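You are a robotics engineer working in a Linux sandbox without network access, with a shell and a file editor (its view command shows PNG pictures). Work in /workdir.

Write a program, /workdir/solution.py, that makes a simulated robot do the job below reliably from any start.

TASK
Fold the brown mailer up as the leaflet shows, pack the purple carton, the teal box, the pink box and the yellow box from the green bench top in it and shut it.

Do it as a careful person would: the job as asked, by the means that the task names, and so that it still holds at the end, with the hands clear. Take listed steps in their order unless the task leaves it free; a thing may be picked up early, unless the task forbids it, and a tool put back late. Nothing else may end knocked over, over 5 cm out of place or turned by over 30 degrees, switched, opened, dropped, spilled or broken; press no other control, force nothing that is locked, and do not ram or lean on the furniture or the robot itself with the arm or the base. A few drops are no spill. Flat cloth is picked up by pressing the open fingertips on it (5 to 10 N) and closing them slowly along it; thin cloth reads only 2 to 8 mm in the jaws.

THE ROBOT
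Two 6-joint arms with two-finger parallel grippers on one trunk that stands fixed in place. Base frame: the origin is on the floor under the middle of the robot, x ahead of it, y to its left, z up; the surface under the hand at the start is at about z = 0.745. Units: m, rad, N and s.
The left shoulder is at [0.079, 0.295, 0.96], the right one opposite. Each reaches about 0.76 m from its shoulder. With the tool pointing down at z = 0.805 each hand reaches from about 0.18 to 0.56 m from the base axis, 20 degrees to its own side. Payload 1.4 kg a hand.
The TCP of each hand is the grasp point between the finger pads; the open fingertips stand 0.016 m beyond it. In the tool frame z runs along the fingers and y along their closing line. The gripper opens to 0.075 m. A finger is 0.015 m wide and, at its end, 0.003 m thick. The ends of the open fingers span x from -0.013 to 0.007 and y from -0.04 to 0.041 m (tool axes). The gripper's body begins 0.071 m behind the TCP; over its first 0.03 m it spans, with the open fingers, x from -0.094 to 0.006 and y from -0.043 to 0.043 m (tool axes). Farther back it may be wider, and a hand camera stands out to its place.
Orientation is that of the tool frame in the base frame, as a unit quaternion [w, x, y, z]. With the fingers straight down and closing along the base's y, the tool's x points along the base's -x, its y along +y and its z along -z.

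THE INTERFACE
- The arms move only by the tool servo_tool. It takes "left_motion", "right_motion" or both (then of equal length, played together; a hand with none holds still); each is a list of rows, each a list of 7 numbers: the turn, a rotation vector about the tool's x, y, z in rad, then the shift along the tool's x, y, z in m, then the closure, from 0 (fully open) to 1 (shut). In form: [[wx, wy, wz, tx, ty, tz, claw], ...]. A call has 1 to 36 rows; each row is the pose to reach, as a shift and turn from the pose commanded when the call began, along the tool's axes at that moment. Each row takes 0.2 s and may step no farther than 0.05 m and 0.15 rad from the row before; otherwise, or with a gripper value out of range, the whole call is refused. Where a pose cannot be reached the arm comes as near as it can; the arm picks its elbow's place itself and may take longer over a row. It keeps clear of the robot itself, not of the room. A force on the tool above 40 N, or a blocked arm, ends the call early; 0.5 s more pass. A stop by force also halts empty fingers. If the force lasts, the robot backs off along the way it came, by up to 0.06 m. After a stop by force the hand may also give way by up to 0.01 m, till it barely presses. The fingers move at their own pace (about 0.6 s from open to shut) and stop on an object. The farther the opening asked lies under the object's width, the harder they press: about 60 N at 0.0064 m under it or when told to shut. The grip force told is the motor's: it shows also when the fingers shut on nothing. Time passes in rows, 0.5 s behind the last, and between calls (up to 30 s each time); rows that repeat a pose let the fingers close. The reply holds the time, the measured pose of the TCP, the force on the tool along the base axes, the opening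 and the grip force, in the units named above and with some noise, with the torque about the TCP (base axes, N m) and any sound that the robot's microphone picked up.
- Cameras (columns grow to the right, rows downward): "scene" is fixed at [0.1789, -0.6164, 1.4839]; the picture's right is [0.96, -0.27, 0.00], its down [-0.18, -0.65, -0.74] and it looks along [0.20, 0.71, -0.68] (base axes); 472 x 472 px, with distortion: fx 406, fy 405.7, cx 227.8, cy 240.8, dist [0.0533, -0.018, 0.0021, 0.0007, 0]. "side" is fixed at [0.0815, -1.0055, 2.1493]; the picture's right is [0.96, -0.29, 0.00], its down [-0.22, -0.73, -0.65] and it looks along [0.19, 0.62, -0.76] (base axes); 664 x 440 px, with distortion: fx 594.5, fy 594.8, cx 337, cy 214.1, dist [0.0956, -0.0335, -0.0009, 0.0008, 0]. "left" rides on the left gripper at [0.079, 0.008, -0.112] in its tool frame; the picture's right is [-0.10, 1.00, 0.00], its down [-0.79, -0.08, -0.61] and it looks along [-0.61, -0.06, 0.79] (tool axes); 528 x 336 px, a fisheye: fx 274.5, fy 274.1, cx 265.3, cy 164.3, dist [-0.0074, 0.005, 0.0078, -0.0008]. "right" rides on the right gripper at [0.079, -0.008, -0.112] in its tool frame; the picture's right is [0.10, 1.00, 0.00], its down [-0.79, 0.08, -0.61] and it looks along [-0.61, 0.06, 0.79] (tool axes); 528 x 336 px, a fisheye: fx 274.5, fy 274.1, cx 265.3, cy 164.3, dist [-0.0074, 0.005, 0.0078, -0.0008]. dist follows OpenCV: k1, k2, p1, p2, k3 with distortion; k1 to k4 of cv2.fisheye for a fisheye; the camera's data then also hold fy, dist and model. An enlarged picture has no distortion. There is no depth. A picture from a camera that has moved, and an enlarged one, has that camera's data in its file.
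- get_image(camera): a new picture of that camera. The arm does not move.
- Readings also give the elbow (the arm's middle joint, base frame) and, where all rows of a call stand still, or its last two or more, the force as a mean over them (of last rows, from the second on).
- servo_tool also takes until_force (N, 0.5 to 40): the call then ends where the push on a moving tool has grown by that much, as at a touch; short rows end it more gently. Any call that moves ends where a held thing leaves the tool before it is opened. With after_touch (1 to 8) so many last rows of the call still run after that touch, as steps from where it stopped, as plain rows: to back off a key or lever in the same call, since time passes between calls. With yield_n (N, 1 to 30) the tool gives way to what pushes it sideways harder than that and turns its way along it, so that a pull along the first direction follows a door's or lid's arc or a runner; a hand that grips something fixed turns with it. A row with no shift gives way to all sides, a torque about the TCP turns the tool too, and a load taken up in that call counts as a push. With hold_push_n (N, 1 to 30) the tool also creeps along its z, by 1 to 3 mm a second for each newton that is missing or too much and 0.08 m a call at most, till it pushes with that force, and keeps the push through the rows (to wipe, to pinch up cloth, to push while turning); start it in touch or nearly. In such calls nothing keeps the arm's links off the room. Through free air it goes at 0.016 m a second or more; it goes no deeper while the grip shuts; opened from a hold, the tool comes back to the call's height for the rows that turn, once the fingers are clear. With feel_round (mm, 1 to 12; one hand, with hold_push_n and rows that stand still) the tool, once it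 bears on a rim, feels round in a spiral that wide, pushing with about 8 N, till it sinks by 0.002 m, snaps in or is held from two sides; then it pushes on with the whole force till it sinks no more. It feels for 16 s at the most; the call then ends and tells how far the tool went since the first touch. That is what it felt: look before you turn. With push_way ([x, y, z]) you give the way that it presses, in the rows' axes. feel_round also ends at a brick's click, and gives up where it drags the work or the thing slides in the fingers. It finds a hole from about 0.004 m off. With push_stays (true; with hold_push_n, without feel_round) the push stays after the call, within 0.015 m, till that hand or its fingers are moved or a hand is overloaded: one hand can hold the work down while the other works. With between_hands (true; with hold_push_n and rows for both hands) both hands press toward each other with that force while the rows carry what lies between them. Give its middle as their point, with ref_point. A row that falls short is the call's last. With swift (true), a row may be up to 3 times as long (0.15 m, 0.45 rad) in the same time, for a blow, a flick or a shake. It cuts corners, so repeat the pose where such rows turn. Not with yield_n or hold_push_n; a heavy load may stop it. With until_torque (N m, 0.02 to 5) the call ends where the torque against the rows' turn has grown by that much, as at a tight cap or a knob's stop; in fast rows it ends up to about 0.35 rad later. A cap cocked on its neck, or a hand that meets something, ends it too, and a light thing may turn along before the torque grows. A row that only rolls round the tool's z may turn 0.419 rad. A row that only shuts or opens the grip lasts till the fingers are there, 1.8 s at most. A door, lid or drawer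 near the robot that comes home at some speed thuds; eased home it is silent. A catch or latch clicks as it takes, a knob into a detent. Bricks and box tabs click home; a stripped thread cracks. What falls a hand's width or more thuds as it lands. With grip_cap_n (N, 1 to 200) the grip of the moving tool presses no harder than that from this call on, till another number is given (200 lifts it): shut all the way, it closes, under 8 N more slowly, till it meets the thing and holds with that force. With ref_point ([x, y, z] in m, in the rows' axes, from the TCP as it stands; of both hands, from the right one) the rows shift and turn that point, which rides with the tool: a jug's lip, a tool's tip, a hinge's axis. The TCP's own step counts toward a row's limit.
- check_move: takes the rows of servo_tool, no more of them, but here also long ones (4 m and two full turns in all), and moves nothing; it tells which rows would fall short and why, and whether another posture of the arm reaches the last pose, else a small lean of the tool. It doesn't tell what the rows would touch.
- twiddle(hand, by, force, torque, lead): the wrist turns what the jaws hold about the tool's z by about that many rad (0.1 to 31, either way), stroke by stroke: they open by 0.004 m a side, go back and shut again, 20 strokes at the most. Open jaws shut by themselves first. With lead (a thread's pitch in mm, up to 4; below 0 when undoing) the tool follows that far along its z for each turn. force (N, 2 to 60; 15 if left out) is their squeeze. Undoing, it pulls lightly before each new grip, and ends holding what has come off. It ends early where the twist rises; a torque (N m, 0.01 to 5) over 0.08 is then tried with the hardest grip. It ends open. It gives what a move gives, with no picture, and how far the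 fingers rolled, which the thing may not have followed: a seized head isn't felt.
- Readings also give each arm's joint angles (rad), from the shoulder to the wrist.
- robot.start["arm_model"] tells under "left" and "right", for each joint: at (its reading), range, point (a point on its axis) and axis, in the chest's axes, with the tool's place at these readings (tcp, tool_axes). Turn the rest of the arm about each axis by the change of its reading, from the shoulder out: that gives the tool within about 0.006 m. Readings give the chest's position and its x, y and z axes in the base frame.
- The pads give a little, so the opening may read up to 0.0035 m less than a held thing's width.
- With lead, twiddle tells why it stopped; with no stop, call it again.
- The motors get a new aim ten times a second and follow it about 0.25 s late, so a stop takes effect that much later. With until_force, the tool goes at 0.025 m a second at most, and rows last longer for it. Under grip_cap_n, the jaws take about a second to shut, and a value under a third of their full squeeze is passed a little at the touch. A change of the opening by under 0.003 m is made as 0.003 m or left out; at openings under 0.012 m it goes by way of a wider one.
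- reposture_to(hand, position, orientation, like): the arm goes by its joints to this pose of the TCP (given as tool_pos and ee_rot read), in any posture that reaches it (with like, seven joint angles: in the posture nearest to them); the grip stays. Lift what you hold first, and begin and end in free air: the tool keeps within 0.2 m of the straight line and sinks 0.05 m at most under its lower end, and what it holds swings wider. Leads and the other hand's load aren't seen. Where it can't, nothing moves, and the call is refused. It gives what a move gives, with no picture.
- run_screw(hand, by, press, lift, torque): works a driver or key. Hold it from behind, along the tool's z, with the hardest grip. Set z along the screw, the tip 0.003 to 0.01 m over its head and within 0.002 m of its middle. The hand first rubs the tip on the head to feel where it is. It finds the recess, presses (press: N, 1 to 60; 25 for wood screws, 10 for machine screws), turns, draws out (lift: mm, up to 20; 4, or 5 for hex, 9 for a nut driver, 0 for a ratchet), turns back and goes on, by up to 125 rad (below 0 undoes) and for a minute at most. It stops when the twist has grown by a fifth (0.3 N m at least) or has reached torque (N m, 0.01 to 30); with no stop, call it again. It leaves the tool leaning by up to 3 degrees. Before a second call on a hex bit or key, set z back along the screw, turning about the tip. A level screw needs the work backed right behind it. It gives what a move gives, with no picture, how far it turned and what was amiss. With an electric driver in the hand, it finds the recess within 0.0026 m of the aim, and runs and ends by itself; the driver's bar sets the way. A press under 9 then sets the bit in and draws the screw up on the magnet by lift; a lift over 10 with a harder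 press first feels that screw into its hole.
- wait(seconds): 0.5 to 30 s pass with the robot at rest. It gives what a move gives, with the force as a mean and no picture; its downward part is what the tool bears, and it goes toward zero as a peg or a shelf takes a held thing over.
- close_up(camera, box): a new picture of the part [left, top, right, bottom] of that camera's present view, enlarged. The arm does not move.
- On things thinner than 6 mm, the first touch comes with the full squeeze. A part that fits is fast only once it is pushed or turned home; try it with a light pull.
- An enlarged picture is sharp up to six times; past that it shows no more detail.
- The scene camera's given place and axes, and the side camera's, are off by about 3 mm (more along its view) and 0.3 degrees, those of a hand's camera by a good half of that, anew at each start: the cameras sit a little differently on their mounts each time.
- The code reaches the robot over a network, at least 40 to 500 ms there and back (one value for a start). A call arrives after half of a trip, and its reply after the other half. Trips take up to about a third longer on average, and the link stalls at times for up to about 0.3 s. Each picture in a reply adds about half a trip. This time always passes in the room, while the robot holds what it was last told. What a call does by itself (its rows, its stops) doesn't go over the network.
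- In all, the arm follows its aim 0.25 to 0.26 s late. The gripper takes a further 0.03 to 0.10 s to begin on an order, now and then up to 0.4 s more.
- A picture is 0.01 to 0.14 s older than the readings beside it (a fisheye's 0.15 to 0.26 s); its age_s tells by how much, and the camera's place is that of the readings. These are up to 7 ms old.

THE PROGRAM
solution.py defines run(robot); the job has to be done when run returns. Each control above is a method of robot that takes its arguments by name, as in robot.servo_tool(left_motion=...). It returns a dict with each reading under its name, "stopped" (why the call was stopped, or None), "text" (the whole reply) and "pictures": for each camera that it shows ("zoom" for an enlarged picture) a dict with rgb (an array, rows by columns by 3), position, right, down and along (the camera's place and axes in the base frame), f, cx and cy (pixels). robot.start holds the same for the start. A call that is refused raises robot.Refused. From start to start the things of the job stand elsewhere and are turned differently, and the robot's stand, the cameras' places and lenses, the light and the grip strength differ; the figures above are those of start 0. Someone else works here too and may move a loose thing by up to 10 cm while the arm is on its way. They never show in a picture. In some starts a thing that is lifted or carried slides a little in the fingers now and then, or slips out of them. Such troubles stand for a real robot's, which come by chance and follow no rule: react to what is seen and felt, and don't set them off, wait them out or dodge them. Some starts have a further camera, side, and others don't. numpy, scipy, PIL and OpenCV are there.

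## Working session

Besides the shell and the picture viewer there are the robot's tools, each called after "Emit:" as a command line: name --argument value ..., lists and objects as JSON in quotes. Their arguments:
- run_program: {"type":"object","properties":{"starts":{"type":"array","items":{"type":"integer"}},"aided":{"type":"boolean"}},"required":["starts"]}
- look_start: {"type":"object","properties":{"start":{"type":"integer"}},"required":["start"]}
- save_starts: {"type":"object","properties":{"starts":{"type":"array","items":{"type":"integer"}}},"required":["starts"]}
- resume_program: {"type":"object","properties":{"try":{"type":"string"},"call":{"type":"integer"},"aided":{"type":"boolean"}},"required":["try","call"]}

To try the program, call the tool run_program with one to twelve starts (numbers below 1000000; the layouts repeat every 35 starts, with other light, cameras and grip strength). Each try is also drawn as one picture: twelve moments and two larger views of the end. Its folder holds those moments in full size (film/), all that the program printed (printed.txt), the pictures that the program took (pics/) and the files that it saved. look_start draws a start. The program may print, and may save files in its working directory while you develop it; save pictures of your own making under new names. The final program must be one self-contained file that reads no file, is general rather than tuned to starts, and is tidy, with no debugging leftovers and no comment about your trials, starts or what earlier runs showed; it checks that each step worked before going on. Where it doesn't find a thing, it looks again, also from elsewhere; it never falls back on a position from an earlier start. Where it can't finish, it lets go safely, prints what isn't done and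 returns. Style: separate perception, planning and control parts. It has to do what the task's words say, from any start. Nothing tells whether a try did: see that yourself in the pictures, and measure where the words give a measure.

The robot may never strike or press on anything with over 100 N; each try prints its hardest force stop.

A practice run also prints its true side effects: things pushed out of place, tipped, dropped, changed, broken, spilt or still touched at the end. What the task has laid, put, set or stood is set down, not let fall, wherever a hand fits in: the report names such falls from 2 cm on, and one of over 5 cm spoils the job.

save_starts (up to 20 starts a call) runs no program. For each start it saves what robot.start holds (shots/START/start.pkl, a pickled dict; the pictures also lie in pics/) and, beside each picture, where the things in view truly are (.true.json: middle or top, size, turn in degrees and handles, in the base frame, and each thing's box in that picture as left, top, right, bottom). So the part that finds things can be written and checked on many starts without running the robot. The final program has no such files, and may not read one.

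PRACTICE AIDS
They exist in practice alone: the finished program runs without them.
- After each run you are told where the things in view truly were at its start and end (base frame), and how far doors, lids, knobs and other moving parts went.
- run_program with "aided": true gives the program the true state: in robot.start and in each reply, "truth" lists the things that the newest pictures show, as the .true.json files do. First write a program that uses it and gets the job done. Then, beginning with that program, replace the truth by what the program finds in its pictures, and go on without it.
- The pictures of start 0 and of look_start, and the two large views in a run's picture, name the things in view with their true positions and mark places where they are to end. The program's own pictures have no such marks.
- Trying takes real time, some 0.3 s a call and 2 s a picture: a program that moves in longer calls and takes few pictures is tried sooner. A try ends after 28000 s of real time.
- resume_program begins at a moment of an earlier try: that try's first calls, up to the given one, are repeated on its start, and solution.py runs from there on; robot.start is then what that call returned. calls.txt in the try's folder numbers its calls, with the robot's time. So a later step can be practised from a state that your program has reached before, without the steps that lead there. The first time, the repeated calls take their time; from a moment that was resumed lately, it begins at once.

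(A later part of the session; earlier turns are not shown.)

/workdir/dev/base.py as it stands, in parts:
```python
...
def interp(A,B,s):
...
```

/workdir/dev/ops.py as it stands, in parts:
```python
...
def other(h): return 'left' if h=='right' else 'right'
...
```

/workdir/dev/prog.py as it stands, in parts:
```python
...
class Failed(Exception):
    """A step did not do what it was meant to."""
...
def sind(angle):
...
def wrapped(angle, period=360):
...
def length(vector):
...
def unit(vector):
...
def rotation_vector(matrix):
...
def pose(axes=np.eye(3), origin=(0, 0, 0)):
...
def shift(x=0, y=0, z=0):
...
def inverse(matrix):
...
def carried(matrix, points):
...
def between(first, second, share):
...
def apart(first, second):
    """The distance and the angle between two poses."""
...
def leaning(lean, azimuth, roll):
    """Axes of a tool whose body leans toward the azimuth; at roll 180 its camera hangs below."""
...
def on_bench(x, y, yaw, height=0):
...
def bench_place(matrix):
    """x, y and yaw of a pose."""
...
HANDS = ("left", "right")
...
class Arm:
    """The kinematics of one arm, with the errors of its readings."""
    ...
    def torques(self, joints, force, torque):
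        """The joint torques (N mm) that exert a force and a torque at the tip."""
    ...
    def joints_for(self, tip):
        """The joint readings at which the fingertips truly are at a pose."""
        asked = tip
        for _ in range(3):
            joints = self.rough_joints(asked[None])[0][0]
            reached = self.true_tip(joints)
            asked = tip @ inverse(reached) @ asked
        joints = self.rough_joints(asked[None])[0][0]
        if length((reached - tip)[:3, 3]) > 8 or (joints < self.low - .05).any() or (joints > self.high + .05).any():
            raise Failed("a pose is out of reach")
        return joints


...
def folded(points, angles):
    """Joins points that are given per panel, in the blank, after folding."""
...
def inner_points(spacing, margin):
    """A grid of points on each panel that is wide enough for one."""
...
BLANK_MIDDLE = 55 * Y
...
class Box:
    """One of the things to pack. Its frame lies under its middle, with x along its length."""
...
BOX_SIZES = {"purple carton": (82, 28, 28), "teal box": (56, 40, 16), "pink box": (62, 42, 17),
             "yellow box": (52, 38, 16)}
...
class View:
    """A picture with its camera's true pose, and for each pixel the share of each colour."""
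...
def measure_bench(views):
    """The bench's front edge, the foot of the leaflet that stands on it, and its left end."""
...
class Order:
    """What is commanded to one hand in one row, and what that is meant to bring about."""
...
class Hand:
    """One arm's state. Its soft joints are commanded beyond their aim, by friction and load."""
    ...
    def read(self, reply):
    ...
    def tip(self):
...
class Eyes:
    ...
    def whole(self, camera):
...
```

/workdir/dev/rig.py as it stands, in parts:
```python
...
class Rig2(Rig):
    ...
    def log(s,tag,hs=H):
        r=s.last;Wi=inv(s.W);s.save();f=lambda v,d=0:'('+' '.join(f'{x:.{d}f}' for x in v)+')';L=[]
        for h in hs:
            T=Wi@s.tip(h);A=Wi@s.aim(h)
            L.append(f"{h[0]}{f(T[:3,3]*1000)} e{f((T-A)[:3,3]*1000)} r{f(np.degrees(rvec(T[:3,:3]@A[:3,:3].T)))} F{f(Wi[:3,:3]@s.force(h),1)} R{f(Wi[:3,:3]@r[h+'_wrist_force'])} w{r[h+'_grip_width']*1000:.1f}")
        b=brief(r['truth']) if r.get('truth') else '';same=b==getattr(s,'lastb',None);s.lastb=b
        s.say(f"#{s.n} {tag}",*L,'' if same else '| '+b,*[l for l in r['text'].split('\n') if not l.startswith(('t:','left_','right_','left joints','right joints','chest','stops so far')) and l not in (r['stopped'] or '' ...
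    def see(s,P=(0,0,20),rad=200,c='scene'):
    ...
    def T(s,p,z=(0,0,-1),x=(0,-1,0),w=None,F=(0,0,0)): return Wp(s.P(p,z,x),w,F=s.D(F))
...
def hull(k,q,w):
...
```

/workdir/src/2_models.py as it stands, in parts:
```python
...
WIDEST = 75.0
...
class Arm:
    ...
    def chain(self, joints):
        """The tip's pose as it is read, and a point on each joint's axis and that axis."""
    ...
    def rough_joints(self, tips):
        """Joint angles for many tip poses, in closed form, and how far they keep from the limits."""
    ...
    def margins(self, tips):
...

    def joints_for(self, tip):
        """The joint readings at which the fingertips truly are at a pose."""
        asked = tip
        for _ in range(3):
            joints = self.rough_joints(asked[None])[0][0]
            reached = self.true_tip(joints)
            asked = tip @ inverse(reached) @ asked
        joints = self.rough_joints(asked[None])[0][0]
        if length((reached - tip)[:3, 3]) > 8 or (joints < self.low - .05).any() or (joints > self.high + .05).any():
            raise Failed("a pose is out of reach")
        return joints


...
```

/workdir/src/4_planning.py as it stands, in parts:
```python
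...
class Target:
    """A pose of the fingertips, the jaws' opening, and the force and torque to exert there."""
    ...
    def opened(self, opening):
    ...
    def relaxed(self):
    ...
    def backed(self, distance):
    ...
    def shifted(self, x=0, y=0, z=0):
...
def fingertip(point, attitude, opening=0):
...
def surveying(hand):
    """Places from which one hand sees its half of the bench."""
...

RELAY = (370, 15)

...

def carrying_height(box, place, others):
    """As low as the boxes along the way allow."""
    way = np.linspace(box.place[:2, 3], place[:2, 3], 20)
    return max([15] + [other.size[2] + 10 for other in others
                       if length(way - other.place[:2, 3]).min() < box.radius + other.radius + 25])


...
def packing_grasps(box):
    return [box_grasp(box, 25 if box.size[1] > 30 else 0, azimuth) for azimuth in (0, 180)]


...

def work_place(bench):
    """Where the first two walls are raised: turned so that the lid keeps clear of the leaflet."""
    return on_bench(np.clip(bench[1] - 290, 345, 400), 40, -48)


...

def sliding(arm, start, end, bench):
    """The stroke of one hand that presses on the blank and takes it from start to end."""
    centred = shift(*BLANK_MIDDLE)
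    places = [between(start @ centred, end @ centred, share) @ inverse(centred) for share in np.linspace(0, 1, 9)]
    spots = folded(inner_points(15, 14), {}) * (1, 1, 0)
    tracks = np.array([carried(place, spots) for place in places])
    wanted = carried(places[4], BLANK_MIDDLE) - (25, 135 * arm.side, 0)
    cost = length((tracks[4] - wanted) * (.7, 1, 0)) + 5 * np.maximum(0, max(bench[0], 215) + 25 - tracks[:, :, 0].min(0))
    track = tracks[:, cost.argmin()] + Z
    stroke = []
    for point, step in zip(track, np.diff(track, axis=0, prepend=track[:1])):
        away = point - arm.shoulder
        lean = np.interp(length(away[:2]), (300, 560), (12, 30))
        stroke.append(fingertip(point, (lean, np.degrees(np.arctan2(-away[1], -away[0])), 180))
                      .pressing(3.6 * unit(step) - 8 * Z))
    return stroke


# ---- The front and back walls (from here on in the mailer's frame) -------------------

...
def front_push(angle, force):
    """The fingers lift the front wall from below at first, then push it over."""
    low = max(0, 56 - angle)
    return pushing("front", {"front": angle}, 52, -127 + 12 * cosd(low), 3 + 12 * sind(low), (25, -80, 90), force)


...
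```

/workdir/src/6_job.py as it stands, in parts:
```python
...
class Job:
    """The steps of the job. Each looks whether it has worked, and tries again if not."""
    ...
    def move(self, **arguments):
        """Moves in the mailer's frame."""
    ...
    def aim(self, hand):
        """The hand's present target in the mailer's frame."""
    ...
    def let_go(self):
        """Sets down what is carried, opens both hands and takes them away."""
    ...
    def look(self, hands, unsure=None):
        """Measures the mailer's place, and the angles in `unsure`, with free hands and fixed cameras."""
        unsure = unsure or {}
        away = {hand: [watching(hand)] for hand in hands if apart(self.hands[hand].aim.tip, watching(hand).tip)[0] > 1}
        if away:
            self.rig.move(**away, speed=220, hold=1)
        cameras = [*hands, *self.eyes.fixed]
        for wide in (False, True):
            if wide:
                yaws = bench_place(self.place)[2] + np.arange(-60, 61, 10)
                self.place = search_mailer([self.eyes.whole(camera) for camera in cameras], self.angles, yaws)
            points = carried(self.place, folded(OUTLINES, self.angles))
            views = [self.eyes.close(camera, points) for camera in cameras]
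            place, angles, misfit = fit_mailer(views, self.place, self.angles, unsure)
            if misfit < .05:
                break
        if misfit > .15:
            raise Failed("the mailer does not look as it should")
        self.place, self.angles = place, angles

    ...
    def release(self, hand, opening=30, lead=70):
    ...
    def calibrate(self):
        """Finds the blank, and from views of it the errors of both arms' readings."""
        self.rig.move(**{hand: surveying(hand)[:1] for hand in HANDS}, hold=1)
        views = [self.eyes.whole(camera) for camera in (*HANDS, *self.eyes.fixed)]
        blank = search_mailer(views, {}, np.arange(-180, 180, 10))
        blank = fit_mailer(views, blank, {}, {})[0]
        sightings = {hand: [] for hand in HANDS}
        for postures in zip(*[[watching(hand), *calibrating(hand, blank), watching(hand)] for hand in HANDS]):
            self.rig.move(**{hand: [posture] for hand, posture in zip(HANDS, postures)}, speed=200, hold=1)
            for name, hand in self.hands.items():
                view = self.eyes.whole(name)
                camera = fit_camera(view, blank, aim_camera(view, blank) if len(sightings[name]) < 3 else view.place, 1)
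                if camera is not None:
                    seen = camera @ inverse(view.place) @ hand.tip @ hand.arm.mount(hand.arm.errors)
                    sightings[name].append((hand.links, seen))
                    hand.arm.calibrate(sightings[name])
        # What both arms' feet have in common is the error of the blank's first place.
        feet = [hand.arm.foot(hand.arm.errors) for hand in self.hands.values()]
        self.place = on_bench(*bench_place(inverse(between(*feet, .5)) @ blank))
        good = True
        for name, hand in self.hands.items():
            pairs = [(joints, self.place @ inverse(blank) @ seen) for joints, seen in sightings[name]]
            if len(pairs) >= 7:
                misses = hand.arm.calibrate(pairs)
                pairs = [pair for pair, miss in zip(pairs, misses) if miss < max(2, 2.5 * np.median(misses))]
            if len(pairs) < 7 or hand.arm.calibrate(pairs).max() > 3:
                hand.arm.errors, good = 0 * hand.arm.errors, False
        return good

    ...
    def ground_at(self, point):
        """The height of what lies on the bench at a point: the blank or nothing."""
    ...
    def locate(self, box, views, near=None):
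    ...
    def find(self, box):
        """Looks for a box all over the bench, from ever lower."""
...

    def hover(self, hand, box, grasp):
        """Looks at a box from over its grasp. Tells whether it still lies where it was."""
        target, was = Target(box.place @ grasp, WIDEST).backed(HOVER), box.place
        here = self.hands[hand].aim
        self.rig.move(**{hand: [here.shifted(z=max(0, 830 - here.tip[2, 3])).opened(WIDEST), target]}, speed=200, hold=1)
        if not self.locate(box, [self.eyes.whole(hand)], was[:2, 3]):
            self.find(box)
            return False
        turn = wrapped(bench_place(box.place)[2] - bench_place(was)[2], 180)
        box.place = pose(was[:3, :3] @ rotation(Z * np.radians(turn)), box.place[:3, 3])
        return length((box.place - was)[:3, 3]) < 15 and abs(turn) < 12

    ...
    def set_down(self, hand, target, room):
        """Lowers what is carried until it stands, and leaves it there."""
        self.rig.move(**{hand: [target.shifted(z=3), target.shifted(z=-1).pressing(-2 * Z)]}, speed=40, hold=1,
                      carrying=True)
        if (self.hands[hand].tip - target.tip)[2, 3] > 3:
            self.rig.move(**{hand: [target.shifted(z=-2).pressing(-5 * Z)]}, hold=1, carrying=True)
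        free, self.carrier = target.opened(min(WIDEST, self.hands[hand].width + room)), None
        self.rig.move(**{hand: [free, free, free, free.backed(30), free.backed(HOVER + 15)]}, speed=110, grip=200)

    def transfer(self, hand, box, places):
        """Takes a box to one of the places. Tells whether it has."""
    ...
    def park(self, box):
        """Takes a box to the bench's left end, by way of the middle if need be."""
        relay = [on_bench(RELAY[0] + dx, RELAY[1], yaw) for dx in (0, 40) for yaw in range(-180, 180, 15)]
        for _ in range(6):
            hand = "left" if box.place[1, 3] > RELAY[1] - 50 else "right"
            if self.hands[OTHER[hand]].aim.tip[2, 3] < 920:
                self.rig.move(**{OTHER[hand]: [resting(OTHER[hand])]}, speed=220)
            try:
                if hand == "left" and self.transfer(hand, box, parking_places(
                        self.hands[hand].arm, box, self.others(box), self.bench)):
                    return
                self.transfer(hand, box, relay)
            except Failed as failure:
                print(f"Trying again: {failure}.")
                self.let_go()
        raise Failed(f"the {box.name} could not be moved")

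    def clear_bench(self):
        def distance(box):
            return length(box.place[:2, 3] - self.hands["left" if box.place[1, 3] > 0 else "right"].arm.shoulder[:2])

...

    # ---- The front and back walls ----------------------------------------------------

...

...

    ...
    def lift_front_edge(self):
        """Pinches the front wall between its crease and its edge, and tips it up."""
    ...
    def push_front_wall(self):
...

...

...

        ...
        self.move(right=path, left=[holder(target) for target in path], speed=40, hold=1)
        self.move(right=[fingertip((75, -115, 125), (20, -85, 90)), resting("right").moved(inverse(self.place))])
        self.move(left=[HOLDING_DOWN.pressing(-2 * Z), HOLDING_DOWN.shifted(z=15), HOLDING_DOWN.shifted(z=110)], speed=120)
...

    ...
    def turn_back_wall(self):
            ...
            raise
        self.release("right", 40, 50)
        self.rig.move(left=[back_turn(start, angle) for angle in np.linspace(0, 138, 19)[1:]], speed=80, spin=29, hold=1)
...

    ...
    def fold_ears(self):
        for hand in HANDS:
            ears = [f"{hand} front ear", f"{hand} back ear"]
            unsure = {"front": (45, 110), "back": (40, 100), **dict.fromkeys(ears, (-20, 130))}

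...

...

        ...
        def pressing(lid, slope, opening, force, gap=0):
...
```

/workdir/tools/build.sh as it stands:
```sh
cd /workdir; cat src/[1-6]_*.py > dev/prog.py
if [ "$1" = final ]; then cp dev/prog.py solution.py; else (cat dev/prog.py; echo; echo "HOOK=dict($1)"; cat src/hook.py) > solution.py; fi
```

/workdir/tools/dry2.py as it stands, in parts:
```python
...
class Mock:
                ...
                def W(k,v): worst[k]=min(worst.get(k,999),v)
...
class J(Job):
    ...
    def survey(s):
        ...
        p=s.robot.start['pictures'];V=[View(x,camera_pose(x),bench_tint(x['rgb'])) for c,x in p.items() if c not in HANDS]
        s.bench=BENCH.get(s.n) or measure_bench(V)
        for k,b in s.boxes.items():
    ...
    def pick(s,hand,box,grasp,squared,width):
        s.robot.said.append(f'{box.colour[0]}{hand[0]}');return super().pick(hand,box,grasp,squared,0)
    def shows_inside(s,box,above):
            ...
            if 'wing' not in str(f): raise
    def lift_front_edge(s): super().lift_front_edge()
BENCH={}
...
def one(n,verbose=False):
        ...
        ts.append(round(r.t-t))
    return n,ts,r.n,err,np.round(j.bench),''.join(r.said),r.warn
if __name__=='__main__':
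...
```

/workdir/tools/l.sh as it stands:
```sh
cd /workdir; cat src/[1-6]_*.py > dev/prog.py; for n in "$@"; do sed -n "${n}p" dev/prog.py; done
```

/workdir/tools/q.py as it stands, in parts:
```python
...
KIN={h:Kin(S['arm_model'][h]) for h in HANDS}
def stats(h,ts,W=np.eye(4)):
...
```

```bash
cd /workdir; python3 - <<'E'
s=open('src/4_planning.py').read()
a=s.index("RELAY = (370, 15)");b=s.index("def carrying_height")
s=s[:a]+'''RELAY = (370, 15)           # where the right hand leaves a box for the left
HOVER = 85
# Balls around the open hand: x, y, z from the fingertips, and the radius.
HAND_HULL = np.array([(0, 38, 0, 6), (0, -38, 0, 6), (0, 50, -82, 14), (0, -50, -82, 14), (-85, 35, -94, 14),
                      (-85, -35, -94, 14), (89, 0, -126, 18), (-44, 0, -160, 42)], float)


def box_grasp(box, lean, azimuth):
    """The tip's pose in a box's frame, with level jaws that lean toward an azimuth."""
    axes = leaning(lean, azimuth, 180)
    height = box.size[2] / 2 - 4 + 5 * abs(sind(lean))
    return pose(axes, np.append(axes[:2, 2] * 6, height))


def box_grasps(box):
    """All ways to take a box, best first: the grasp, the same once the jaws have squared it, its width."""
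    choices = [(azimuth, twist, box.size[1], abs(twist)) for azimuth in (0, 180)
               for twist in ((0, -10, 10, -20, 20) if box.size[1] > 30 else (0, -15, 15, -30, 30))]
    if box.size[0] < WIDEST - 10:
        choices += [(azimuth, 0, box.size[0], box.size[0] / 2 - 10) for azimuth in (-90, 90)]
    grasps = [(cost + .4 * abs(lean - 12), lean, azimuth, twist, width)
              for azimuth, twist, width, cost in choices for lean in (-38, -30, -20, -10, 0, 12, 22, 30, 38)]
    return [(box_grasp(box, lean, azimuth + twist), box_grasp(box, lean, azimuth), width)
            for _, lean, azimuth, twist, width in sorted(grasps)]


def can_stand(arm, tips, others, margin):
    """For many tip poses: does the arm reach them, and the hand miss the trunk and the other boxes?"""
    centres, radii = tips[:, None, :3, 3] + HAND_HULL[:, :3] @ tips[:, :3, :3].swapaxes(1, 2), HAND_HULL[:, 3]
    beside_trunk = np.maximum((centres[..., [0, 2, 2]] - (180, 890, 800)) * (1, 1, -1), 0)
    clear = length(beside_trunk) > radii
    for box in others:
        beyond = np.abs(carried(inverse(box.place), centres) - Z * box.size[2] / 2) - box.size / 2
        clear &= length(np.maximum(beyond, 0)) > radii + 6
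    return clear.all(1) & (arm.margins(tips) > margin)


def can_take(arm, places, grasp, others, margin):
    """For many places of a box: can the hand come down to this grasp on it?"""
    tips = np.array(places).reshape(-1, 4, 4) @ grasp
    return np.all([can_stand(arm, tips @ shift(z=-back), others, margin) for back in (0, 40, HOVER)], axis=0)


def plan_transfer(arm, box, others, places):
    """The best grasp that takes a box to one of the places, which come in order of preference."""
    places = np.array(places).reshape(-1, 4, 4)
    turns = np.abs(wrapped(np.degrees(np.arctan2(places[:, 1, 0], places[:, 0, 0])) - bench_place(box.place)[2]))
    plans = []
    for rank, (grasp, squared, width) in enumerate(box_grasps(box)):
        if len(plans) < 12 and can_take(arm, [box.place], grasp, others, .15)[0]:
            for index in np.flatnonzero(can_take(arm, places, squared, others, .15) & (turns < 140))[:20]:
                way = [shift(z=20) @ between(box.place, places[index], share) @ squared for share in np.linspace(0, 1, 9)]
                if can_stand(arm, np.array(way), [], .08).all():
                    plans.append((rank + 60 * index / len(places), rank, grasp, squared, width, places[index]))
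                    break
    return min(plans)[2:] if plans else None


def parking_places(arm, box, others, bench):
    """Places at the bench's left end, clear of the folding, from which the box can be packed."""
    front, back, left = bench
    spots = [(x, y) for y in (440, 470, 500, 410, 380) for x in np.arange(max(front + 50, 280), back - 60, 10)
             if y < max(left - 90, 450) and (y > 430 or x > 520)
             and all(length(other.place[:2, 3] - (x, y)) > box.radius + other.radius + 5 for other in others)]
    places = [on_bench(x, y, yaw) for x, y in sorted(spots, key=lambda spot: spot[0] + 2 * abs(spot[1] - 440))
              for yaw in sorted(range(-165, 181, 15), key=lambda yaw: abs(sind(yaw - 20)))]
    usable = np.any([can_take(arm, places, grasp, others, .25) for grasp in packing_grasps(box)], axis=0)
    return list(itertools.compress(places, usable))


def dragging(arm, box):
    """The stroke of shut fingers that press on a far box and draw it nearer."""
    away = unit((box.place[:3, 3] - arm.shoulder) * (1, 1, 0))
    attitude = (52, np.degrees(np.arctan2(-away[1], -away[0])), 90 * arm.side)
    start = fingertip(box.place[:3, 3] + 4 * away + box.size[2] * Z, attitude)
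    return start, start.shifted(*-110 * away).pressing(-2 * away)


'''+s[b:]
s=s.replace("box_grasp(box, 25 if box.size[1] > 30 else 0, azimuth)","box_grasp(box, 25 if box.size[1] > 30 else 12, azimuth)")
s=s.replace("on_bench(np.clip(bench[1] - 290, 345, 400), 40, -48)","on_bench(np.clip(bench[1] - 265, 368, 385), 40, -42)")
s=s.replace("(25, -80, 90), force)","(25, -92, 90), force)")
open('src/4_planning.py','w').write(s)

s=open('src/2_models.py').read()
s=s.replace('''    def joints_for(self, tip):''','''    def halfway(self, first, second):
        """A pose between two others, with the wrist turned the way that its joints allow."""
        joints = self.rough_joints(np.array([first, second]))[0].mean(0)
        return pose(self.chain(joints)[0][:3, :3], between(first, second, .5)[:3, 3])

    def joints_for(self, tip):''')
open('src/2_models.py','w').write(s)

s=open('src/6_job.py').read()
s=s.replace("(20, -85, 90)","(20, -95, 90)")
s=s.replace('''        here = self.hands[hand].aim
        self.rig.move(**{hand: [here.shifted(z=max(0, 830 - here.tip[2, 3])).opened(WIDEST), target]}, speed=200, hold=1)
''','''        self.travel(hand, target)
''')
s=s.replace('''    def hover(self, hand, box, grasp):''','''    def travel(self, hand, target):
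        """Goes to a target above the boxes, whatever way the wrist has to turn."""
        here = self.hands[hand].aim
        here = here.shifted(z=max(0, 830 - here.tip[2, 3])).opened(target.opening)
        midway = Target(self.hands[hand].arm.halfway(here.tip, target.tip))
        self.rig.move(**{hand: [here, midway.shifted(z=max(0, 880 - midway.tip[2, 3])), target]}, speed=200, spin=50, hold=1)

    def draw_nearer(self, hand, box):
        start, end = dragging(self.hands[hand].arm, box)
        self.travel(hand, start.shifted(z=45))
        self.rig.move(**{hand: [start.shifted(z=8), start, start.pressing(-6 * Z)]}, speed=50, hold=1)
        self.rig.move(**{hand: [end.pressing(-6 * Z), end.relaxed(), end.shifted(z=70)]}, speed=60)
        box.place = shift(*.8 * (end.tip - start.tip)[:3, 3]) @ box.place
        self.travel(hand, surveying(hand)[1])
        if not self.locate(box, [self.eyes.whole(hand)], box.place[:2, 3]):
            self.find(box)

    def hover(self, hand, box, grasp):''')
s=s.replace('''                self.transfer(hand, box, relay)
''','''                if not self.transfer(hand, box, relay):
                    self.draw_nearer(hand, box)
''')
open('src/6_job.py','w').write(s)
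s=open('tools/dry2.py').read()
s=s.replace("s.bench=BENCH.get(s.n) or measure_bench(V)","f,_,l=measure_bench(V);s.bench=(f,f+490,540)")
s=s.replace("    def lift_front_edge(s): super().lift_front_edge()","    def draw_nearer(s,hand,box): s.robot.said.append('<'+box.colour[0]+'>');super().draw_nearer(hand,box)")
s=s.replace("f'{box.colour[0]}{hand[0]}'","f'{box.name[:2]}{hand[0].upper()}'")
s=s.replace("    return n,ts","        if name.startswith('clear'): r.said.append(' '+' '.join(str(np.round(bench_place(b.place)).astype(int)) for b in j.boxes.values())+' ')\n    return n,ts")
open('tools/dry2.py','w').write(s)
E
sh tools/l.sh; export OMP_NUM_THREADS=1; time python3 -u tools/dry2.py | uniq | cut -c1-250
```

```text
0 [48, 108, 155, 60, 107, 86, 121, 109] 269 [185. 675. 540.] piLyeLteRteLpuRpuL [ 530  440 -165] [440 440  15] [280 440  60] [ 360  440 -165] puLpiLteLyeL 
1 [49, 112, 105, 60, 107, 86, 120, 109] 249 [180. 670. 540.] yeLpiLteRteLpuRpuL [ 530  440 -165] [ 440  440 -165] [ 360  440 -165] [ 280  440 -120] puLpiLteLyeL 
2 [49, 110, 120, 60, 107, 86, 121, 109] 254 [235. 725. 540.] yeLpiLpuRpuLteRteL [455 440  15] [ 545  440 -165] [ 365  440 -165] [ 285  440 -120] puLpiLteLyeL 
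3 [49, 114, 118, 60, 107, 86, 121, 109] 254 [180. 670. 540.] piLyeLteRteLpuRpuL [ 530  440 -165] [ 440  440 -165] [280 440  60] [360 440  30] puLpiLteLyeL 
4 [48, 108, 105, 60, 107, 86, 121, 109] 249 [185. 675. 540.] yeLpiLpuRpuLteRteL [450 440  15] [540 440  15] [ 360  440 -165] [ 280  440 -120] puLpiLteLyeL 
5 [48, 105, 120, 60, 107, 86, 121, 109] 254 [165. 655. 540.] yeLpiLpuRpuLteRteL [450 440  15] [ 540  440 -165] [360 440  15] [280 440  60] puLpiLteLyeL 
6 [49, 113, 106, 60, 107, 86, 126, 109] 250 [190. 680. 540.] piLyeLpuRpuLteRteL [ 460  440 -165] [ 550  440 -165] [290 440 105] [370 440  15] puLpiLteLyeL 
7 [49, 126, 107, 60, 107, 86, 121, 109] 253 [295. 785. 540.] yeLpiLteRteL<p>puRpuL [565 380  15] [505 440  15] [ 345  440 -150] [ 425  440 -165] puLpiLteLyeL 
8 [49, 110, 106, 60, 107, 86, 122, 109] 249 [240. 730. 540.] piLyeLpuRpuLteRteL [ 460  440 -165] [ 550  440 -165] [ 290  440 -120] [ 370  440 -165] puLpiLteLyeL 
9 [50, 118, 121, 60, 107, 86, 121, 109] 254 [286. 776. 540.] piLyeLpuRpuLteRteL [506 440  15] [ 596  440 -165] [ 336  440 -150] [416 440  15] puLpiLteLyeL 
10 [48, 111, 106, 60, 107, 86, 121, 109] 249 [240. 730. 540.] yeLpiLpuRpuLteRteL [ 460  440 -165] [ 550  440 -165] [370 440  30] [ 290  440 -120] puLpiLteLyeL 
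11 [49, 114, 120, 60, 107, 86, 121, 109] 254 [225. 715. 540.] yeLpiLpuRpuLteRteL [450 440  15] [ 540  440 -165] [ 360  440 -165] [ 280  440 -120] puLpiLteLyeL 
12 [49, 112, 106, 60, 107, 86, 121, 109] 249 [290. 780. 540.] yeLpiLpuRpuLteRteL [ 510  440 -165] [ 600  440 -165] [420 440  15] [340 440  30] puLpiLteLyeL 
13 [49, 110, 106, 60, 107, 86, 121, 109] 249 [185. 675. 540.] yeLpiLpuRpuLteRteL [ 450  440 -165] [ 540  440 -165] [ 360  440 -165] [280 440  60] puLpiLteLyeL 
14 [49, 132, 106, 60, 107, 86, 121, 109] 253 [285. 775. 540.] yeL<p>piLpuRpuLteRteL [515 440  15] [ 605  440 -165] [425 440  15] [ 345  440 -135] puLpiLteLyeL 
15 [49, 109, 106, 60, 107, 86, 121, 109] 249 [290. 780. 540.] yeLpiLpuRpuLteRteL [ 510  440 -165] [ 600  440 -165] [ 420  440 -165] [ 340  440 -150] puLpiLteLyeL 
16 [49, 119, 106, 60, 107, 86, 121, 109] 249 [130. 620. 540.] yeLpiLpuRpuLteRteL [450 440  15] [ 540  440 -165] [ 360  440 -165] [280 440  60] puLpiLteLyeL 
17 [49, 117, 93, 60, 107, 86, 121, 109] 244 [290. 780. 540.] yeLpiLpuRpuLteRteL [ 510  440 -165] [ 600  440 -165] [420 440  30] [ 340  440 -150] puLpiLteLyeL 
18 [48, 110, 107, 60, 107, 86, 122, 109] 249 [175. 665. 540.] yeLpiLpuRpuLteRteL [ 450  440 -165] [ 540  440 -165] [360 440  45] [ 280  440 -120] puLpiLteLyeL 
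19 [48, 137, 106, 60, 107, 86, 121, 109] 253 [285. 775. 540.] yeLpiLteRteL<p>puRpuL [575 410  15] [495 440  15] [415 440  15] [ 335  440 -135] puLpiLteLyeL 
20 [50, 113, 107, 60, 107, 86, 121, 109] 249 [285. 775. 540.] yeLpiLpuRpuLteRteL [ 505  440 -165] [595 440  15] [415 440  15] [ 335  440 -135] puLpiLteLyeL 
21 [49, 116, 120, 60, 107, 86, 122, 109] 254 [140. 630. 540.] piLyeLpuRpuLteRteL [450 440  15] [540 440  15] [280 440  60] [ 360  440 -165] puLpiLteLyeL 
22 [49, 109, 106, 60, 107, 86, 121, 109] 249 [290. 780. 540.] yeLpiLpuRpuLteRteL [510 440  15] [ 600  440 -165] [420 440  15] [340 440  30] puLpiLteLyeL 
23 [49, 107, 104, 60, 107, 86, 122, 109] 249 [135. 625. 540.] piLyeLpuRpuLteRteL [ 450  440 -165] [540 440  15] [ 280  440 -120] [ 360  440 -165] puLpiLteLyeL 
24 [50, 114, 106, 60, 107, 86, 121, 109] 249 [290. 780. 540.] piLyeLpuRpuLteRteL [510 440  15] [600 440  15] [ 340  440 -150] [ 420  440 -165] puLpiLteLyeL 
25 [49, 117, 147, 60, 107, 86, 118, 109] 264 [140. 630. 540.] piLyeLteRteLpuRpuL [550 380  15] [ 490  440 -165] [410 440 135] [ 280  440 -120] puLpiLteLyeL 
26 [48, 107, 92, 60, 107, 86, 121, 109] 244 [150. 640. 540.] yeLpiLteRteLpuRpuL [530 440  15] [440 440  15] [360 440  15] [280 440  60] puLpiLteLyeL 
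27 [48, 105, 93, 60, 107, 86, 120, 109] 244 [165. 655. 540.] yeLpiLteRteLpuRpuL [ 530  440 -165] [ 440  440 -165] [360 440  15] [280 440  60] puLpiLteLyeL 
28 [49, 111, 93, 60, 107, 86, 126, 109] 245 [240. 730. 540.] piLyeLpuRpuLteRteL [460 440  15] [ 550  440 -165] [290 440 105] [370 440  15] puLpiLteLyeL 
29 [49, 109, 106, 60, 107, 86, 121, 109] 249 [280. 770. 540.] yeLpiLpuRpuLteRteL [500 440  15] [ 590  440 -165] [ 410  440 -165] [330 440  45] puLpiLteLyeL 
30 [49, 108, 106, 60, 107, 86, 121, 109] 249 [190. 680. 540.] yeLpiLpuRpuLteRteL [450 440  15] [540 440  15] [ 360  440 -165] [280 440  60] puLpiLteLyeL 
31 [49, 112, 106, 60, 107, 86, 121, 109] 249 [235. 725. 540.] yeLpiLpuRpuLteRteL [ 455  440 -165] [ 545  440 -165] [365 440  15] [285 440  60] puLpiLteLyeL 
32 [49, 113, 120, 60, 107, 86, 122, 109] 254 [140. 630. 540.] piLyeLpuRpuLteRteL [450 440  15] [540 440  15] [ 280  440 -120] [360 440  15] puLpiLteLyeL 
33 [49, 112, 119, 60, 107, 86, 121, 109] 254 [185. 675. 540.] yeLpiLpuRpuLteRteL [ 450  440 -165] [ 540  440 -165] [360 440  15] [ 280  440 -120] puLpiLteLyeL 
34 [49, 109, 120, 60, 107, 86, 125, 109] 255 [190. 680. 540.] piLyeLpuRpuLteRteL [450 440  15] [ 540  440 -165] [280 440 -75] [ 360  440 -165] puLpiLteLyeL 
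('limit right j3', 'release:1328/turn_back_wall:1641') 30 [(0.01, 0), (0.01, 1), (0.01, 2), (0.01, 3)]
('low left', 'turn_back_wall:1642/attempt:1621') 35 [(-10.62, 22), (-10.62, 33), (-10.61, 1), (-10.61, 2)]
('low left', 'turn_back_wall:1645/attempt:1621') 35 [(-5.5, 4), (-5.49, 1), (-5.49, 2), (-5.49, 8)]
('body right', 'stroke:1549/slide_blank:1558') 1 [(-8.9, 5)]
('body right', 'stroke:1550/slide_blank:1558') 3 [(-16.0, 5), (-2.69, 32), (-2.39, 21)]
('body right', 'stroke:1552/slide_blank:1558') 3 [(-16.0, 5), (-2.69, 32), (-2.39, 21)]
('body left', 'stroke:1552/slide_blank:1558') 5 [(-16.0, 25), (-16.0, 32), (-10.4, 23), (-6.05, 16)]
('body left', 'set_down:1486/transfer:1502') 1 [(-4.27, 10)]
('low left', 'draw_nearer:1449/park:1523') 1 [(-12.27, 14)]
('body right', 'set_down:1486/transfer:1502') 1 [(-5.56, 14)]
('body left', 'stroke:1553/slide_blank:1558') 4 [(-16.0, 25), (-16.0, 32), (-3.61, 16), (-3.43, 23)]
('body right', 'push_front_wall:1606/attempt:1568') 3 [(-4.72, 32), (-1.63, 16), (-1.55, 23)]
('body right', 'push_front_wall:1607/attempt:1568') 3 [(-5.21, 32), (-2.13, 16), (-2.05, 23)]
('body right', 'pick:1469/transfer:1496') 2 [(-6.48, 25), (-1.85, 21)]
real	2m13.874s
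user	4m18.938s
sys	0m0.709s
```

```bash
cd /workdir; sh tools/l.sh 1449 1469; python3 - <<'E'
import sys; sys.path.insert(0,'tools')
from q import *
b=Box('pink box',(62,42,17));b.place=on_bench(689,142,9)
s,e=dragging(A['left'],b)
for t in (s,s.pressing(-6*Z),e,e.shifted(z=70)): print(stats('left',[t]),A['left'].rough_joints(t.tip[None]))
q=A['left'].rough_joints(s.tip[None])[0][0];p,r=OLD.hull(KIN['left'],q,0);print(((p[:,2]-r)*1000-745).round())
print(A['left'].torques(q,-6*Z,np.zeros(3))/Hand.STIFFNESS)
E
```

```text
        self.rig.move(**{hand: [end.pressing(-6 * Z), end.relaxed(), end.shifted(z=70)]}, speed=60)
        self.rig.move(**{hand: [target.backed(30), target]}, speed=90, hold=1)
m 0.54@0 body 186 low 33 (array([[ 0.3303,  1.1063,  1.3829, -0.2535,  1.6372, -1.5188]]), array([0.5407]))
m 0.54@0 body 186 low 33 (array([[ 0.3303,  1.1063,  1.3829, -0.2535,  1.6372, -1.5188]]), array([0.5407]))
m 0.55@0 body 155 low 33 (array([[ 0.3533,  0.8329,  2.0182, -0.6143,  1.6554, -1.5045]]), array([0.555]))
m 0.55@0 body 180 low 103 (array([[ 0.3533,  0.6145,  2.0235, -0.4012,  1.6554, -1.5045]]), array([0.555]))
[289. 258. 226. 194. 163. 131. 123. 120. 117. 114. 111. 108. 120. 110.  99.  89.  78.  68.  15.  29.  15.  29.  51.  89.  33.  91.  36.  79.  92.  72.]
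[ 0.      0.0473  0.0296  0.1186 -0.0203  0.0203]
```

```bash
cd /workdir; df -h . | tail -1; du -sh runs; ls runs/067_start24/pics | head; head -5 runs/067_start24/calls.txt | cut -c1-200; tail -3 runs/067_start24/calls.txt | cut -c1-200; cat runs/067_start24/printed.txt | head; grep -n "def brief" -A14 dev/*.py | head -40; grep -n "def angles" -A4 dev/*.py;  grep -n "def load_state" -A4 dev/*.py
```

```text
/dev/vda        252G  2.0G   80G   3% /
364M	runs
198_zoom.json
198_zoom.png
201_zoom.json
201_zoom.png
206_zoom.json
206_zoom.png
208_zoom.json
208_zoom.png
211_zoom.json
211_zoom.png
1 3.3 s servo_tool
2 6.2 s servo_tool
3 8.6 s servo_tool
4 11.4 s servo_tool
5 13.6 s servo_tool
162 601.5 s servo_tool
163 602.0 s close_up
164 608.2 s wait
dev/arm.py:112:def brief(t):
dev/arm.py-113-    c,y,tl=mailer(t) if any(x['name']=='brown mailer' for x in t) else ('','','')
dev/arm.py-114-    return f"{c} {y} {tl} "+' '.join(f"{k.replace('right ','R').replace('left ','L').replace(' wall','').replace(' ','_')}={v}" for k,v in sorted(angles(t).items()) if abs(v)>.5)
dev/arm.py-115-
dev/arm.py-116-def about(T,p,axis,deg):
dev/arm.py-117-    R=rot(unit(axis)*np.radians(deg));p=np.asarray(p,float);return pose(R,p-R@p)@T
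dev/base.py:110:def angles(truth):
dev/base.py-111-    return {t['name'].replace('brown mailer ',''):t['now'] for t in truth if 'now' in t}
dev/base.py-112-def mailer(truth):
dev/base.py-113-    t=[t for t in truth if t['name']=='brown mailer'][0];return t['centre'],t['yaw'],t['tilt']
dev/arm.py:86:def load_state(run,n): return pickle.load(open(f'/workdir/runs/{run}/states.pkl','rb'))[n]
dev/arm.py-87-def sd(a): return np.sin(np.radians(a))
dev/arm.py-88-def cd(a): return np.cos(np.radians(a))
dev/arm.py-89-DOWN=frame([0,0,-1],[-1,0,0])
dev/arm.py-90-def auto_cal(b,n=8):
```

```bash
cd /workdir; python3 - <<'E'
s=open('src/4_planning.py').read()
a=s.index("def sliding(");b=s.index("# ---- The front and back walls")
s=s[:a]+'''def sliding(arm, start, end, bench):
    """The stroke of one hand that presses on the blank and takes it from start to end."""
    centred = shift(*BLANK_MIDDLE)
    places = [between(start @ centred, end @ centred, share) @ inverse(centred) for share in np.linspace(0, 1, 9)]
    tracks = np.array([carried(place, PRESSING_SPOTS) for place in places]).swapaxes(0, 1) + Z
    wanted = carried(places[4], BLANK_MIDDLE) - (25, 135 * arm.side, 0)
    for track in sorted(tracks, key=lambda track: length((track[4] - wanted) * (.7, 1, 0))):
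        stroke, nearest = [], track[:, 0].min()
        for point, step in zip(track, np.diff(track, axis=0, prepend=track[:1])):
            away = point - arm.shoulder
            lean = min(np.interp(length(away[:2]), (300, 560), (12, 30)), np.interp(nearest, (250, 400), (-22, 30)))
            stroke.append(fingertip(point, (lean, np.degrees(np.arctan2(-away[1], -away[0])), 180))
                          .pressing(3.6 * unit(step) - 8 * Z))
        if nearest > max(bench[0] + 25, 250) and arm.margins([target.tip for target in stroke]).min() > .25:
            return stroke
    raise Failed("the blank lies out of reach")


'''+s[b:]
s=s.replace("def work_place(bench):",'PRESSING_SPOTS = folded(inner_points(15, 14), {}) * (1, 1, 0)\n\n\ndef work_place(bench):')
s=s.replace("bench[1] - 265, 368, 385","bench[1] - 265, 372, 385")
open('src/4_planning.py','w').write(s)
s=open('src/6_job.py').read()
s=s.replace('self.release("right", 40, 50)','self.release("right", 40, 35)')
s=s.replace("free.backed(HOVER + 15)","free.backed(HOVER)")
open('src/6_job.py','w').write(s)
E
cat > src/hook.py <<'E'
import os, pickle, sys, time, traceback, copy

def _short(k):
    k=k.replace('brown mailer ','').replace('wall top','top').replace(' wall','').replace('lid wing','wing').replace('tuck flap','tuck')
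    return k
def _tiny(k): return k.replace('right ','R').replace('left ','L').replace('front ear','fe').replace('back ear','be').replace('front','f').replace('back','b')
def _f(v,d=0): return '('+' '.join(f'{x:.{d}f}' for x in v)+')'

class Spy:
    def __init__(s,robot):
        s.r,s.n,s.start,s.Refused,s.things,s.t=robot,0,robot.start,robot.Refused,{},0
        s.out=open('log.txt','w');s.take(robot.start);s.shown={};s.offset=np.eye(4);s.pics=[];s.fric=[]
    def take(s,r):
        s.t=r.get('t',s.t);s.last=r
        if r.get('truth') is not None:
            s.fresh={t['name'] for t in r['truth']}
            for t in r['truth']: s.things[t['name']]=t
    def __getattr__(s,name):
        def call(**k):
            try: r=getattr(s.r,name)(**k)
            except s.Refused as e: s.say('!! refused',name,e);raise
            s.n+=1;s.take(r)
            if r.get('stopped') or 'out of reach' in r['text'] or r.get('heard'):
                s.say('!!' if not r.get('heard') or r.get('stopped') else '..',*[l for l in r['text'].split('\n') if not l.startswith(('t:','left_','right_','left joint','right joint','chest','stops so far'))])
            return r
        return call
    def say(s,*a): print(f'#{s.n} {s.t:.0f}s',*a,file=s.out,flush=True)
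    def angles(s): return {_short(k):t['now'] for k,t in s.things.items() if 'now' in t and k.startswith('brown')}
    def true_place(s,name='brown mailer'):
        t=s.things.get(name)
        if t: return s.offset@on_bench(t['centre'][0]*1000,t['centre'][1]*1000,t['yaw']+(90 if name!='brown mailer' else 0))
    def news(s):
        out=[]
        for k,v in s.angles().items():
            if abs(v-s.shown.get(k,0))>=2: s.shown[k]=v;out.append(f'{_tiny(k)}={v:.0f}')
        for k in ('brown mailer',*BOX_SIZES):
            t=s.things.get(k)
            if t:
                v=np.r_[np.array(t['centre'])*1000-[0,0,745],t['yaw'],t.get('tilt',0)]
                if np.abs(v-s.shown.get(k,999)).max()>=3: s.shown[k]=v;out.append(('M' if k[0]=='b' else k[:2])+_f(v))
        return ' '.join(out)

def _caller():
    f=sys._getframe(2);names=[]
    while f and len(names)<2:
        if isinstance(f.f_locals.get('self'),Job) and f.f_code.co_name not in('move','until','attempt','look','pick','locate') and f.f_code.co_name[0] not in '<_': names.append(f.f_code.co_name)
        f=f.f_back
    return names[0] if names else '?'

def _slim(p): return {**{k:v for k,v in p.items() if k!='rgb'},'png':cv2.imencode('.png',p['rgb'])[1]}

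def run(robot):
    spy=Spy(robot);resume=HOOK.get('resume');states={};looks=[]
    if resume:
        first,st=pickle.load(open(f'/workdir/runs/{resume[0]}/states.pkl','rb'));st=st[resume[1]];spy.start=first;spy.n=resume[1]
    first=spy.start
    job=Job(spy);rig=job.rig
    if resume:
        for h,hand in job.hands.items():
            hand.read(robot.start);e,hand.sent,(tip,op,F,M),rest=st['hands'][h];hand.arm.errors=e;hand.order=Order(Target(tip,op,F,M),*rest)
        for k,v in st['job'].items(): setattr(job,k,v)
        for k,v in st['boxes'].items(): job.boxes[k].__dict__.update(v)
        job.eyes.fixed,job.eyes.tints,spy.offset=st['fixed'],st['tints'],st['offset'];spy.things={**st['things'],**spy.things}
    def save(step):
        states[spy.n]=copy.deepcopy(dict(step=step,hands={h:(x.arm.errors,x.sent,(x.aim.tip,x.aim.opening,x.aim.force,x.aim.torque),(x.order.tcp,x.order.ordered,x.order.planned,x.order.way)) for h,x in job.hands.items()},
            job={k:v for k,v in job.__dict__.items() if k not in('rig','hands','eyes','boxes') and not callable(v)},boxes={k:b.__dict__ for k,b in job.boxes.items()},fixed=job.eyes.fixed,tints=job.eyes.tints,offset=spy.offset,things=spy.things))
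    def dump():
        pickle.dump((first,states),open('states.pkl','wb'));pickle.dump(looks,open('looks.pkl','wb'));pickle.dump(spy.fric,open('fric.pkl','wb'))
    move0=rig.move
    def move(frame=np.eye(4),**k):
        try: move0(frame,**k)
        except Failed as e: spy.say('!! failed',_caller(),e);raise
        L=[];W=job.place if job.place is not None else np.eye(4)
        for h in HANDS:
            if h in k:
                x=job.hands[h];T,A=inverse(W)@x.tip,inverse(W)@x.aim.tip;F=W[:3,:3].T@x.aim.force;r=np.degrees(rotation_vector(T@inverse(A)))
                L.append(f"{h[0]}{_f(A[:3,3])}e{_f((T-A)[:3,3])}"+(f'r{_f(r)}' if length(r)>3 else '')+(f'F{_f(F)}' if length(F)>.5 else '')+(f'w{x.width:.1f}' if abs(x.width-x.aim.opening)>1.5 else ''))
                if length(F)<.01: spy.fric.append((h,x.order.way.copy(),x.order.ordered-x.joints,x.joints,k.get('hold',0),_caller()))
        spy.say(_caller(),*L,'|',spy.news())
    rig.move=move
    init0=View.__init__
    def init(v,picture,place,tint): init0(v,picture,place,tint);v.raw=(picture,tint)
    View.__init__=init
    def keep(kind,views,**k): looks.append(dict(kind=kind,n=spy.n,who=_caller(),views=[(_slim(v.raw[0]),v.place,v.raw[1]) for v in views],true=spy.true_place(),angles=spy.angles(),things=copy.deepcopy(spy.things),offset=spy.offset,**copy.deepcopy(k)))
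    G=globals();fit0=G['fit_mailer']
    def fit(views,place,angles,unsure,*a,**k):
        t=time.process_time();out=fit0(views,place,angles,unsure,*a,**k);t=time.process_time()-t;keep('mailer',views,place=place,given=angles,unsure=unsure,out=out)
        p,a,mis=out;T=spy.true_place();TA=spy.angles()
        if T is None:
            spy.say('LOOK',_caller(),_f(bench_place(p)),' '.join(f'{_tiny(k)}={a[k]:.0f}' for k in unsure),f'mis {mis:.3f}');return out
        d=bench_place(inverse(T)@p);bad=[k for k in unsure if k in TA and abs(a[k]-TA[k])>10];off=length(np.array(d[:2]))>6 or abs(d[2])>3.5
        spy.say('LOOK',_caller(),'d'+_f(d,1),' '.join(f'{_tiny(k)}={a[k]:.0f}/{TA.get(k,np.nan):.0f}' for k in unsure),f'mis {mis:.3f} {t:.1f}s','!! OFF' if (bad or off) and job.bench is not None else '')
        if HOOK.get('fix') and job.bench is not None and (bad or off or mis>.05): return (T if off else p),{**a,**{k:TA[k] for k in bad}},0
        return out
    G['fit_mailer']=fit
    cam0=G['fit_camera']
    def cam(view,blank,place,*a):
        out=cam0(view,blank,place,*a);keep('camera',[view],blank=blank,place=place,out=out)
        spy.say('CAM',None if out is None else _f(apart(view.place,out),1));return out
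    G['fit_camera']=cam
    bench0=G['measure_bench']
    def bench(views):
        out=bench0(views);keep('bench',views,out=out);spy.say('BENCH',_f(out));return out
    G['measure_bench']=bench
    cal0=job.calibrate
    def cal():
        ok=cal0();T=spy.true_place()
        if T is not None: spy.offset=job.place@inverse(T)@spy.offset
        spy.say('CAL',ok,'' if T is None else _f(bench_place(inverse(T)@job.place),1),*[_f(x.arm.errors/Arm.ERROR_SIZES,1) for x in job.hands.values()]);return ok
    job.calibrate=cal
    acal0=Arm.calibrate
    def acal(a,S):
        m=acal0(a,S)
        if len(S)>=7: spy.say('ARM',a.side,_f(m,1))
        return m
    Arm.calibrate=acal
    loc0=job.locate
    def locate(box,views,near=None):
        was=box.place;ok=loc0(box,views,near);T=spy.true_place(box.name);keep('box',views,name=box.name,near=near,out=box.place if ok else None,mailer=job.place)
        d=None if T is None or not ok else bench_place(inverse(T)@box.place);d=d and (d[0],d[1],wrapped(d[2],180))
        off=T is not None and (not ok or length(np.array(d[:2]))>7 or abs(d[2])>8)
        spy.say('BOX',box.colour,ok,_f(bench_place(box.place)) if ok else '','d'+_f(d,1) if d else '','!! OFF' if off else '')
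        if off and HOOK.get('fix') and box.name in spy.fresh: box.place=on_bench(*bench_place(T),job.ground_at(T[:3,3]));return True
        return ok
    job.locate=locate
    look0=job.look
    def look(*a,**k):
        look0(*a,**k);save('look')
    job.look=look
    global print
    import builtins
    def print(*a,**k):
        if 'file' not in k: spy.say('!! PRINT',*a)
        builtins.print(*a,**k)
    try:
        if HOOK.get('script'): exec(HOOK['script'],dict(G,job=job,spy=spy,rig=rig));return
        steps=job.steps()[HOOK.get('first',0):HOOK.get('last',99)]
        for name,step in steps:
            save(name);dump();spy.say('== STEP',name,'|',spy.news())
            try: step()
            except (Failed,robot.Refused) as e:
                print(f'Stopped in {name}: {e}');save('failed');job.let_go();break
        else: save('end');spy.say('== END',spy.news(),{_tiny(k):round(v) for k,v in spy.angles().items()})
    except Exception:
        print(traceback.format_exc())
    finally: dump()
E
sh tools/l.sh; export OMP_NUM_THREADS=1; time python3 -u tools/dry2.py 0 5 16 21 23 25 32 9| uniq | cut -c1-250
```

```text
0 [48, 107, 155, 60, 107, 86, 121, 109] 269 [185. 675. 540.] piLyeLteRteLpuRpuL [ 530  440 -165] [440 440  15] [280 440  60] [ 360  440 -165] puLpiLteLyeL 
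5 [48, 104, 120, 60, 107, 86, 120, 109] 254 [165. 655. 540.] yeLpiLpuRpuLteRteL [450 440  15] [ 540  440 -165] [360 440  15] [280 440  60] puLpiLteLyeL 
16 [49, 118, 106, 60, 107, 86, 120, 109] 249 [130. 620. 540.] yeLpiLpuRpuLteRteL [450 440  15] [ 540  440 -165] [ 360  440 -165] [280 440  60] puLpiLteLyeL 
21 [49, 114, 120, 60, 107, 86, 121, 109] 254 [140. 630. 540.] piLyeLpuRpuLteRteL [450 440  15] [540 440  15] [280 440  60] [ 360  440 -165] puLpiLteLyeL 
23 [49, 106, 104, 60, 107, 86, 121, 109] 249 [135. 625. 540.] piLyeLpuRpuLteRteL [ 450  440 -165] [540 440  15] [ 280  440 -120] [ 360  440 -165] puLpiLteLyeL 
25 [49, 116, 149, 60, 107, 86, 118, 109] 264 [140. 630. 540.] piLyeLteRteLpuRpuL [550 380  15] [ 490  440 -165] [410 440 135] [ 280  440 -120] puLpiLteLyeL 
32 [49, 112, 121, 60, 107, 86, 121, 109] 254 [140. 630. 540.] piLyeLpuRpuLteRteL [450 440  15] [540 440  15] [ 280  440 -120] [360 440  15] puLpiLteLyeL 
9 [50, 117, 121, 60, 107, 86, 120, 109] 254 [286. 776. 540.] piLyeLpuRpuLteRteL [506 440  15] [ 596  440 -165] [ 336  440 -150] [416 440  15] puLpiLteLyeL 
('low left', 'turn_back_wall:1645/attempt:1624') 8 [(-10.61, 21), (-10.6, 16), (-10.59, 23), (-10.58, 5)]
('low left', 'turn_back_wall:1648/attempt:1624') 8 [(-5.47, 5), (-5.47, 9), (-5.47, 16), (-5.47, 21)]
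('body right', 'pick:1472/transfer:1499') 2 [(-6.48, 25), (-1.85, 21)]
('body right', 'push_front_wall:1609/attempt:1571') 1 [(-1.22, 32)]
('body right', 'push_front_wall:1610/attempt:1571') 1 [(-1.71, 32)]
real	0m33.841s
user	1m3.993s
sys	0m0.279s
```

```bash
cd /workdir; sh tools/build.sh "last=2,fix=1"; python3 -m py_compile solution.py
```

```text
(no output)
```

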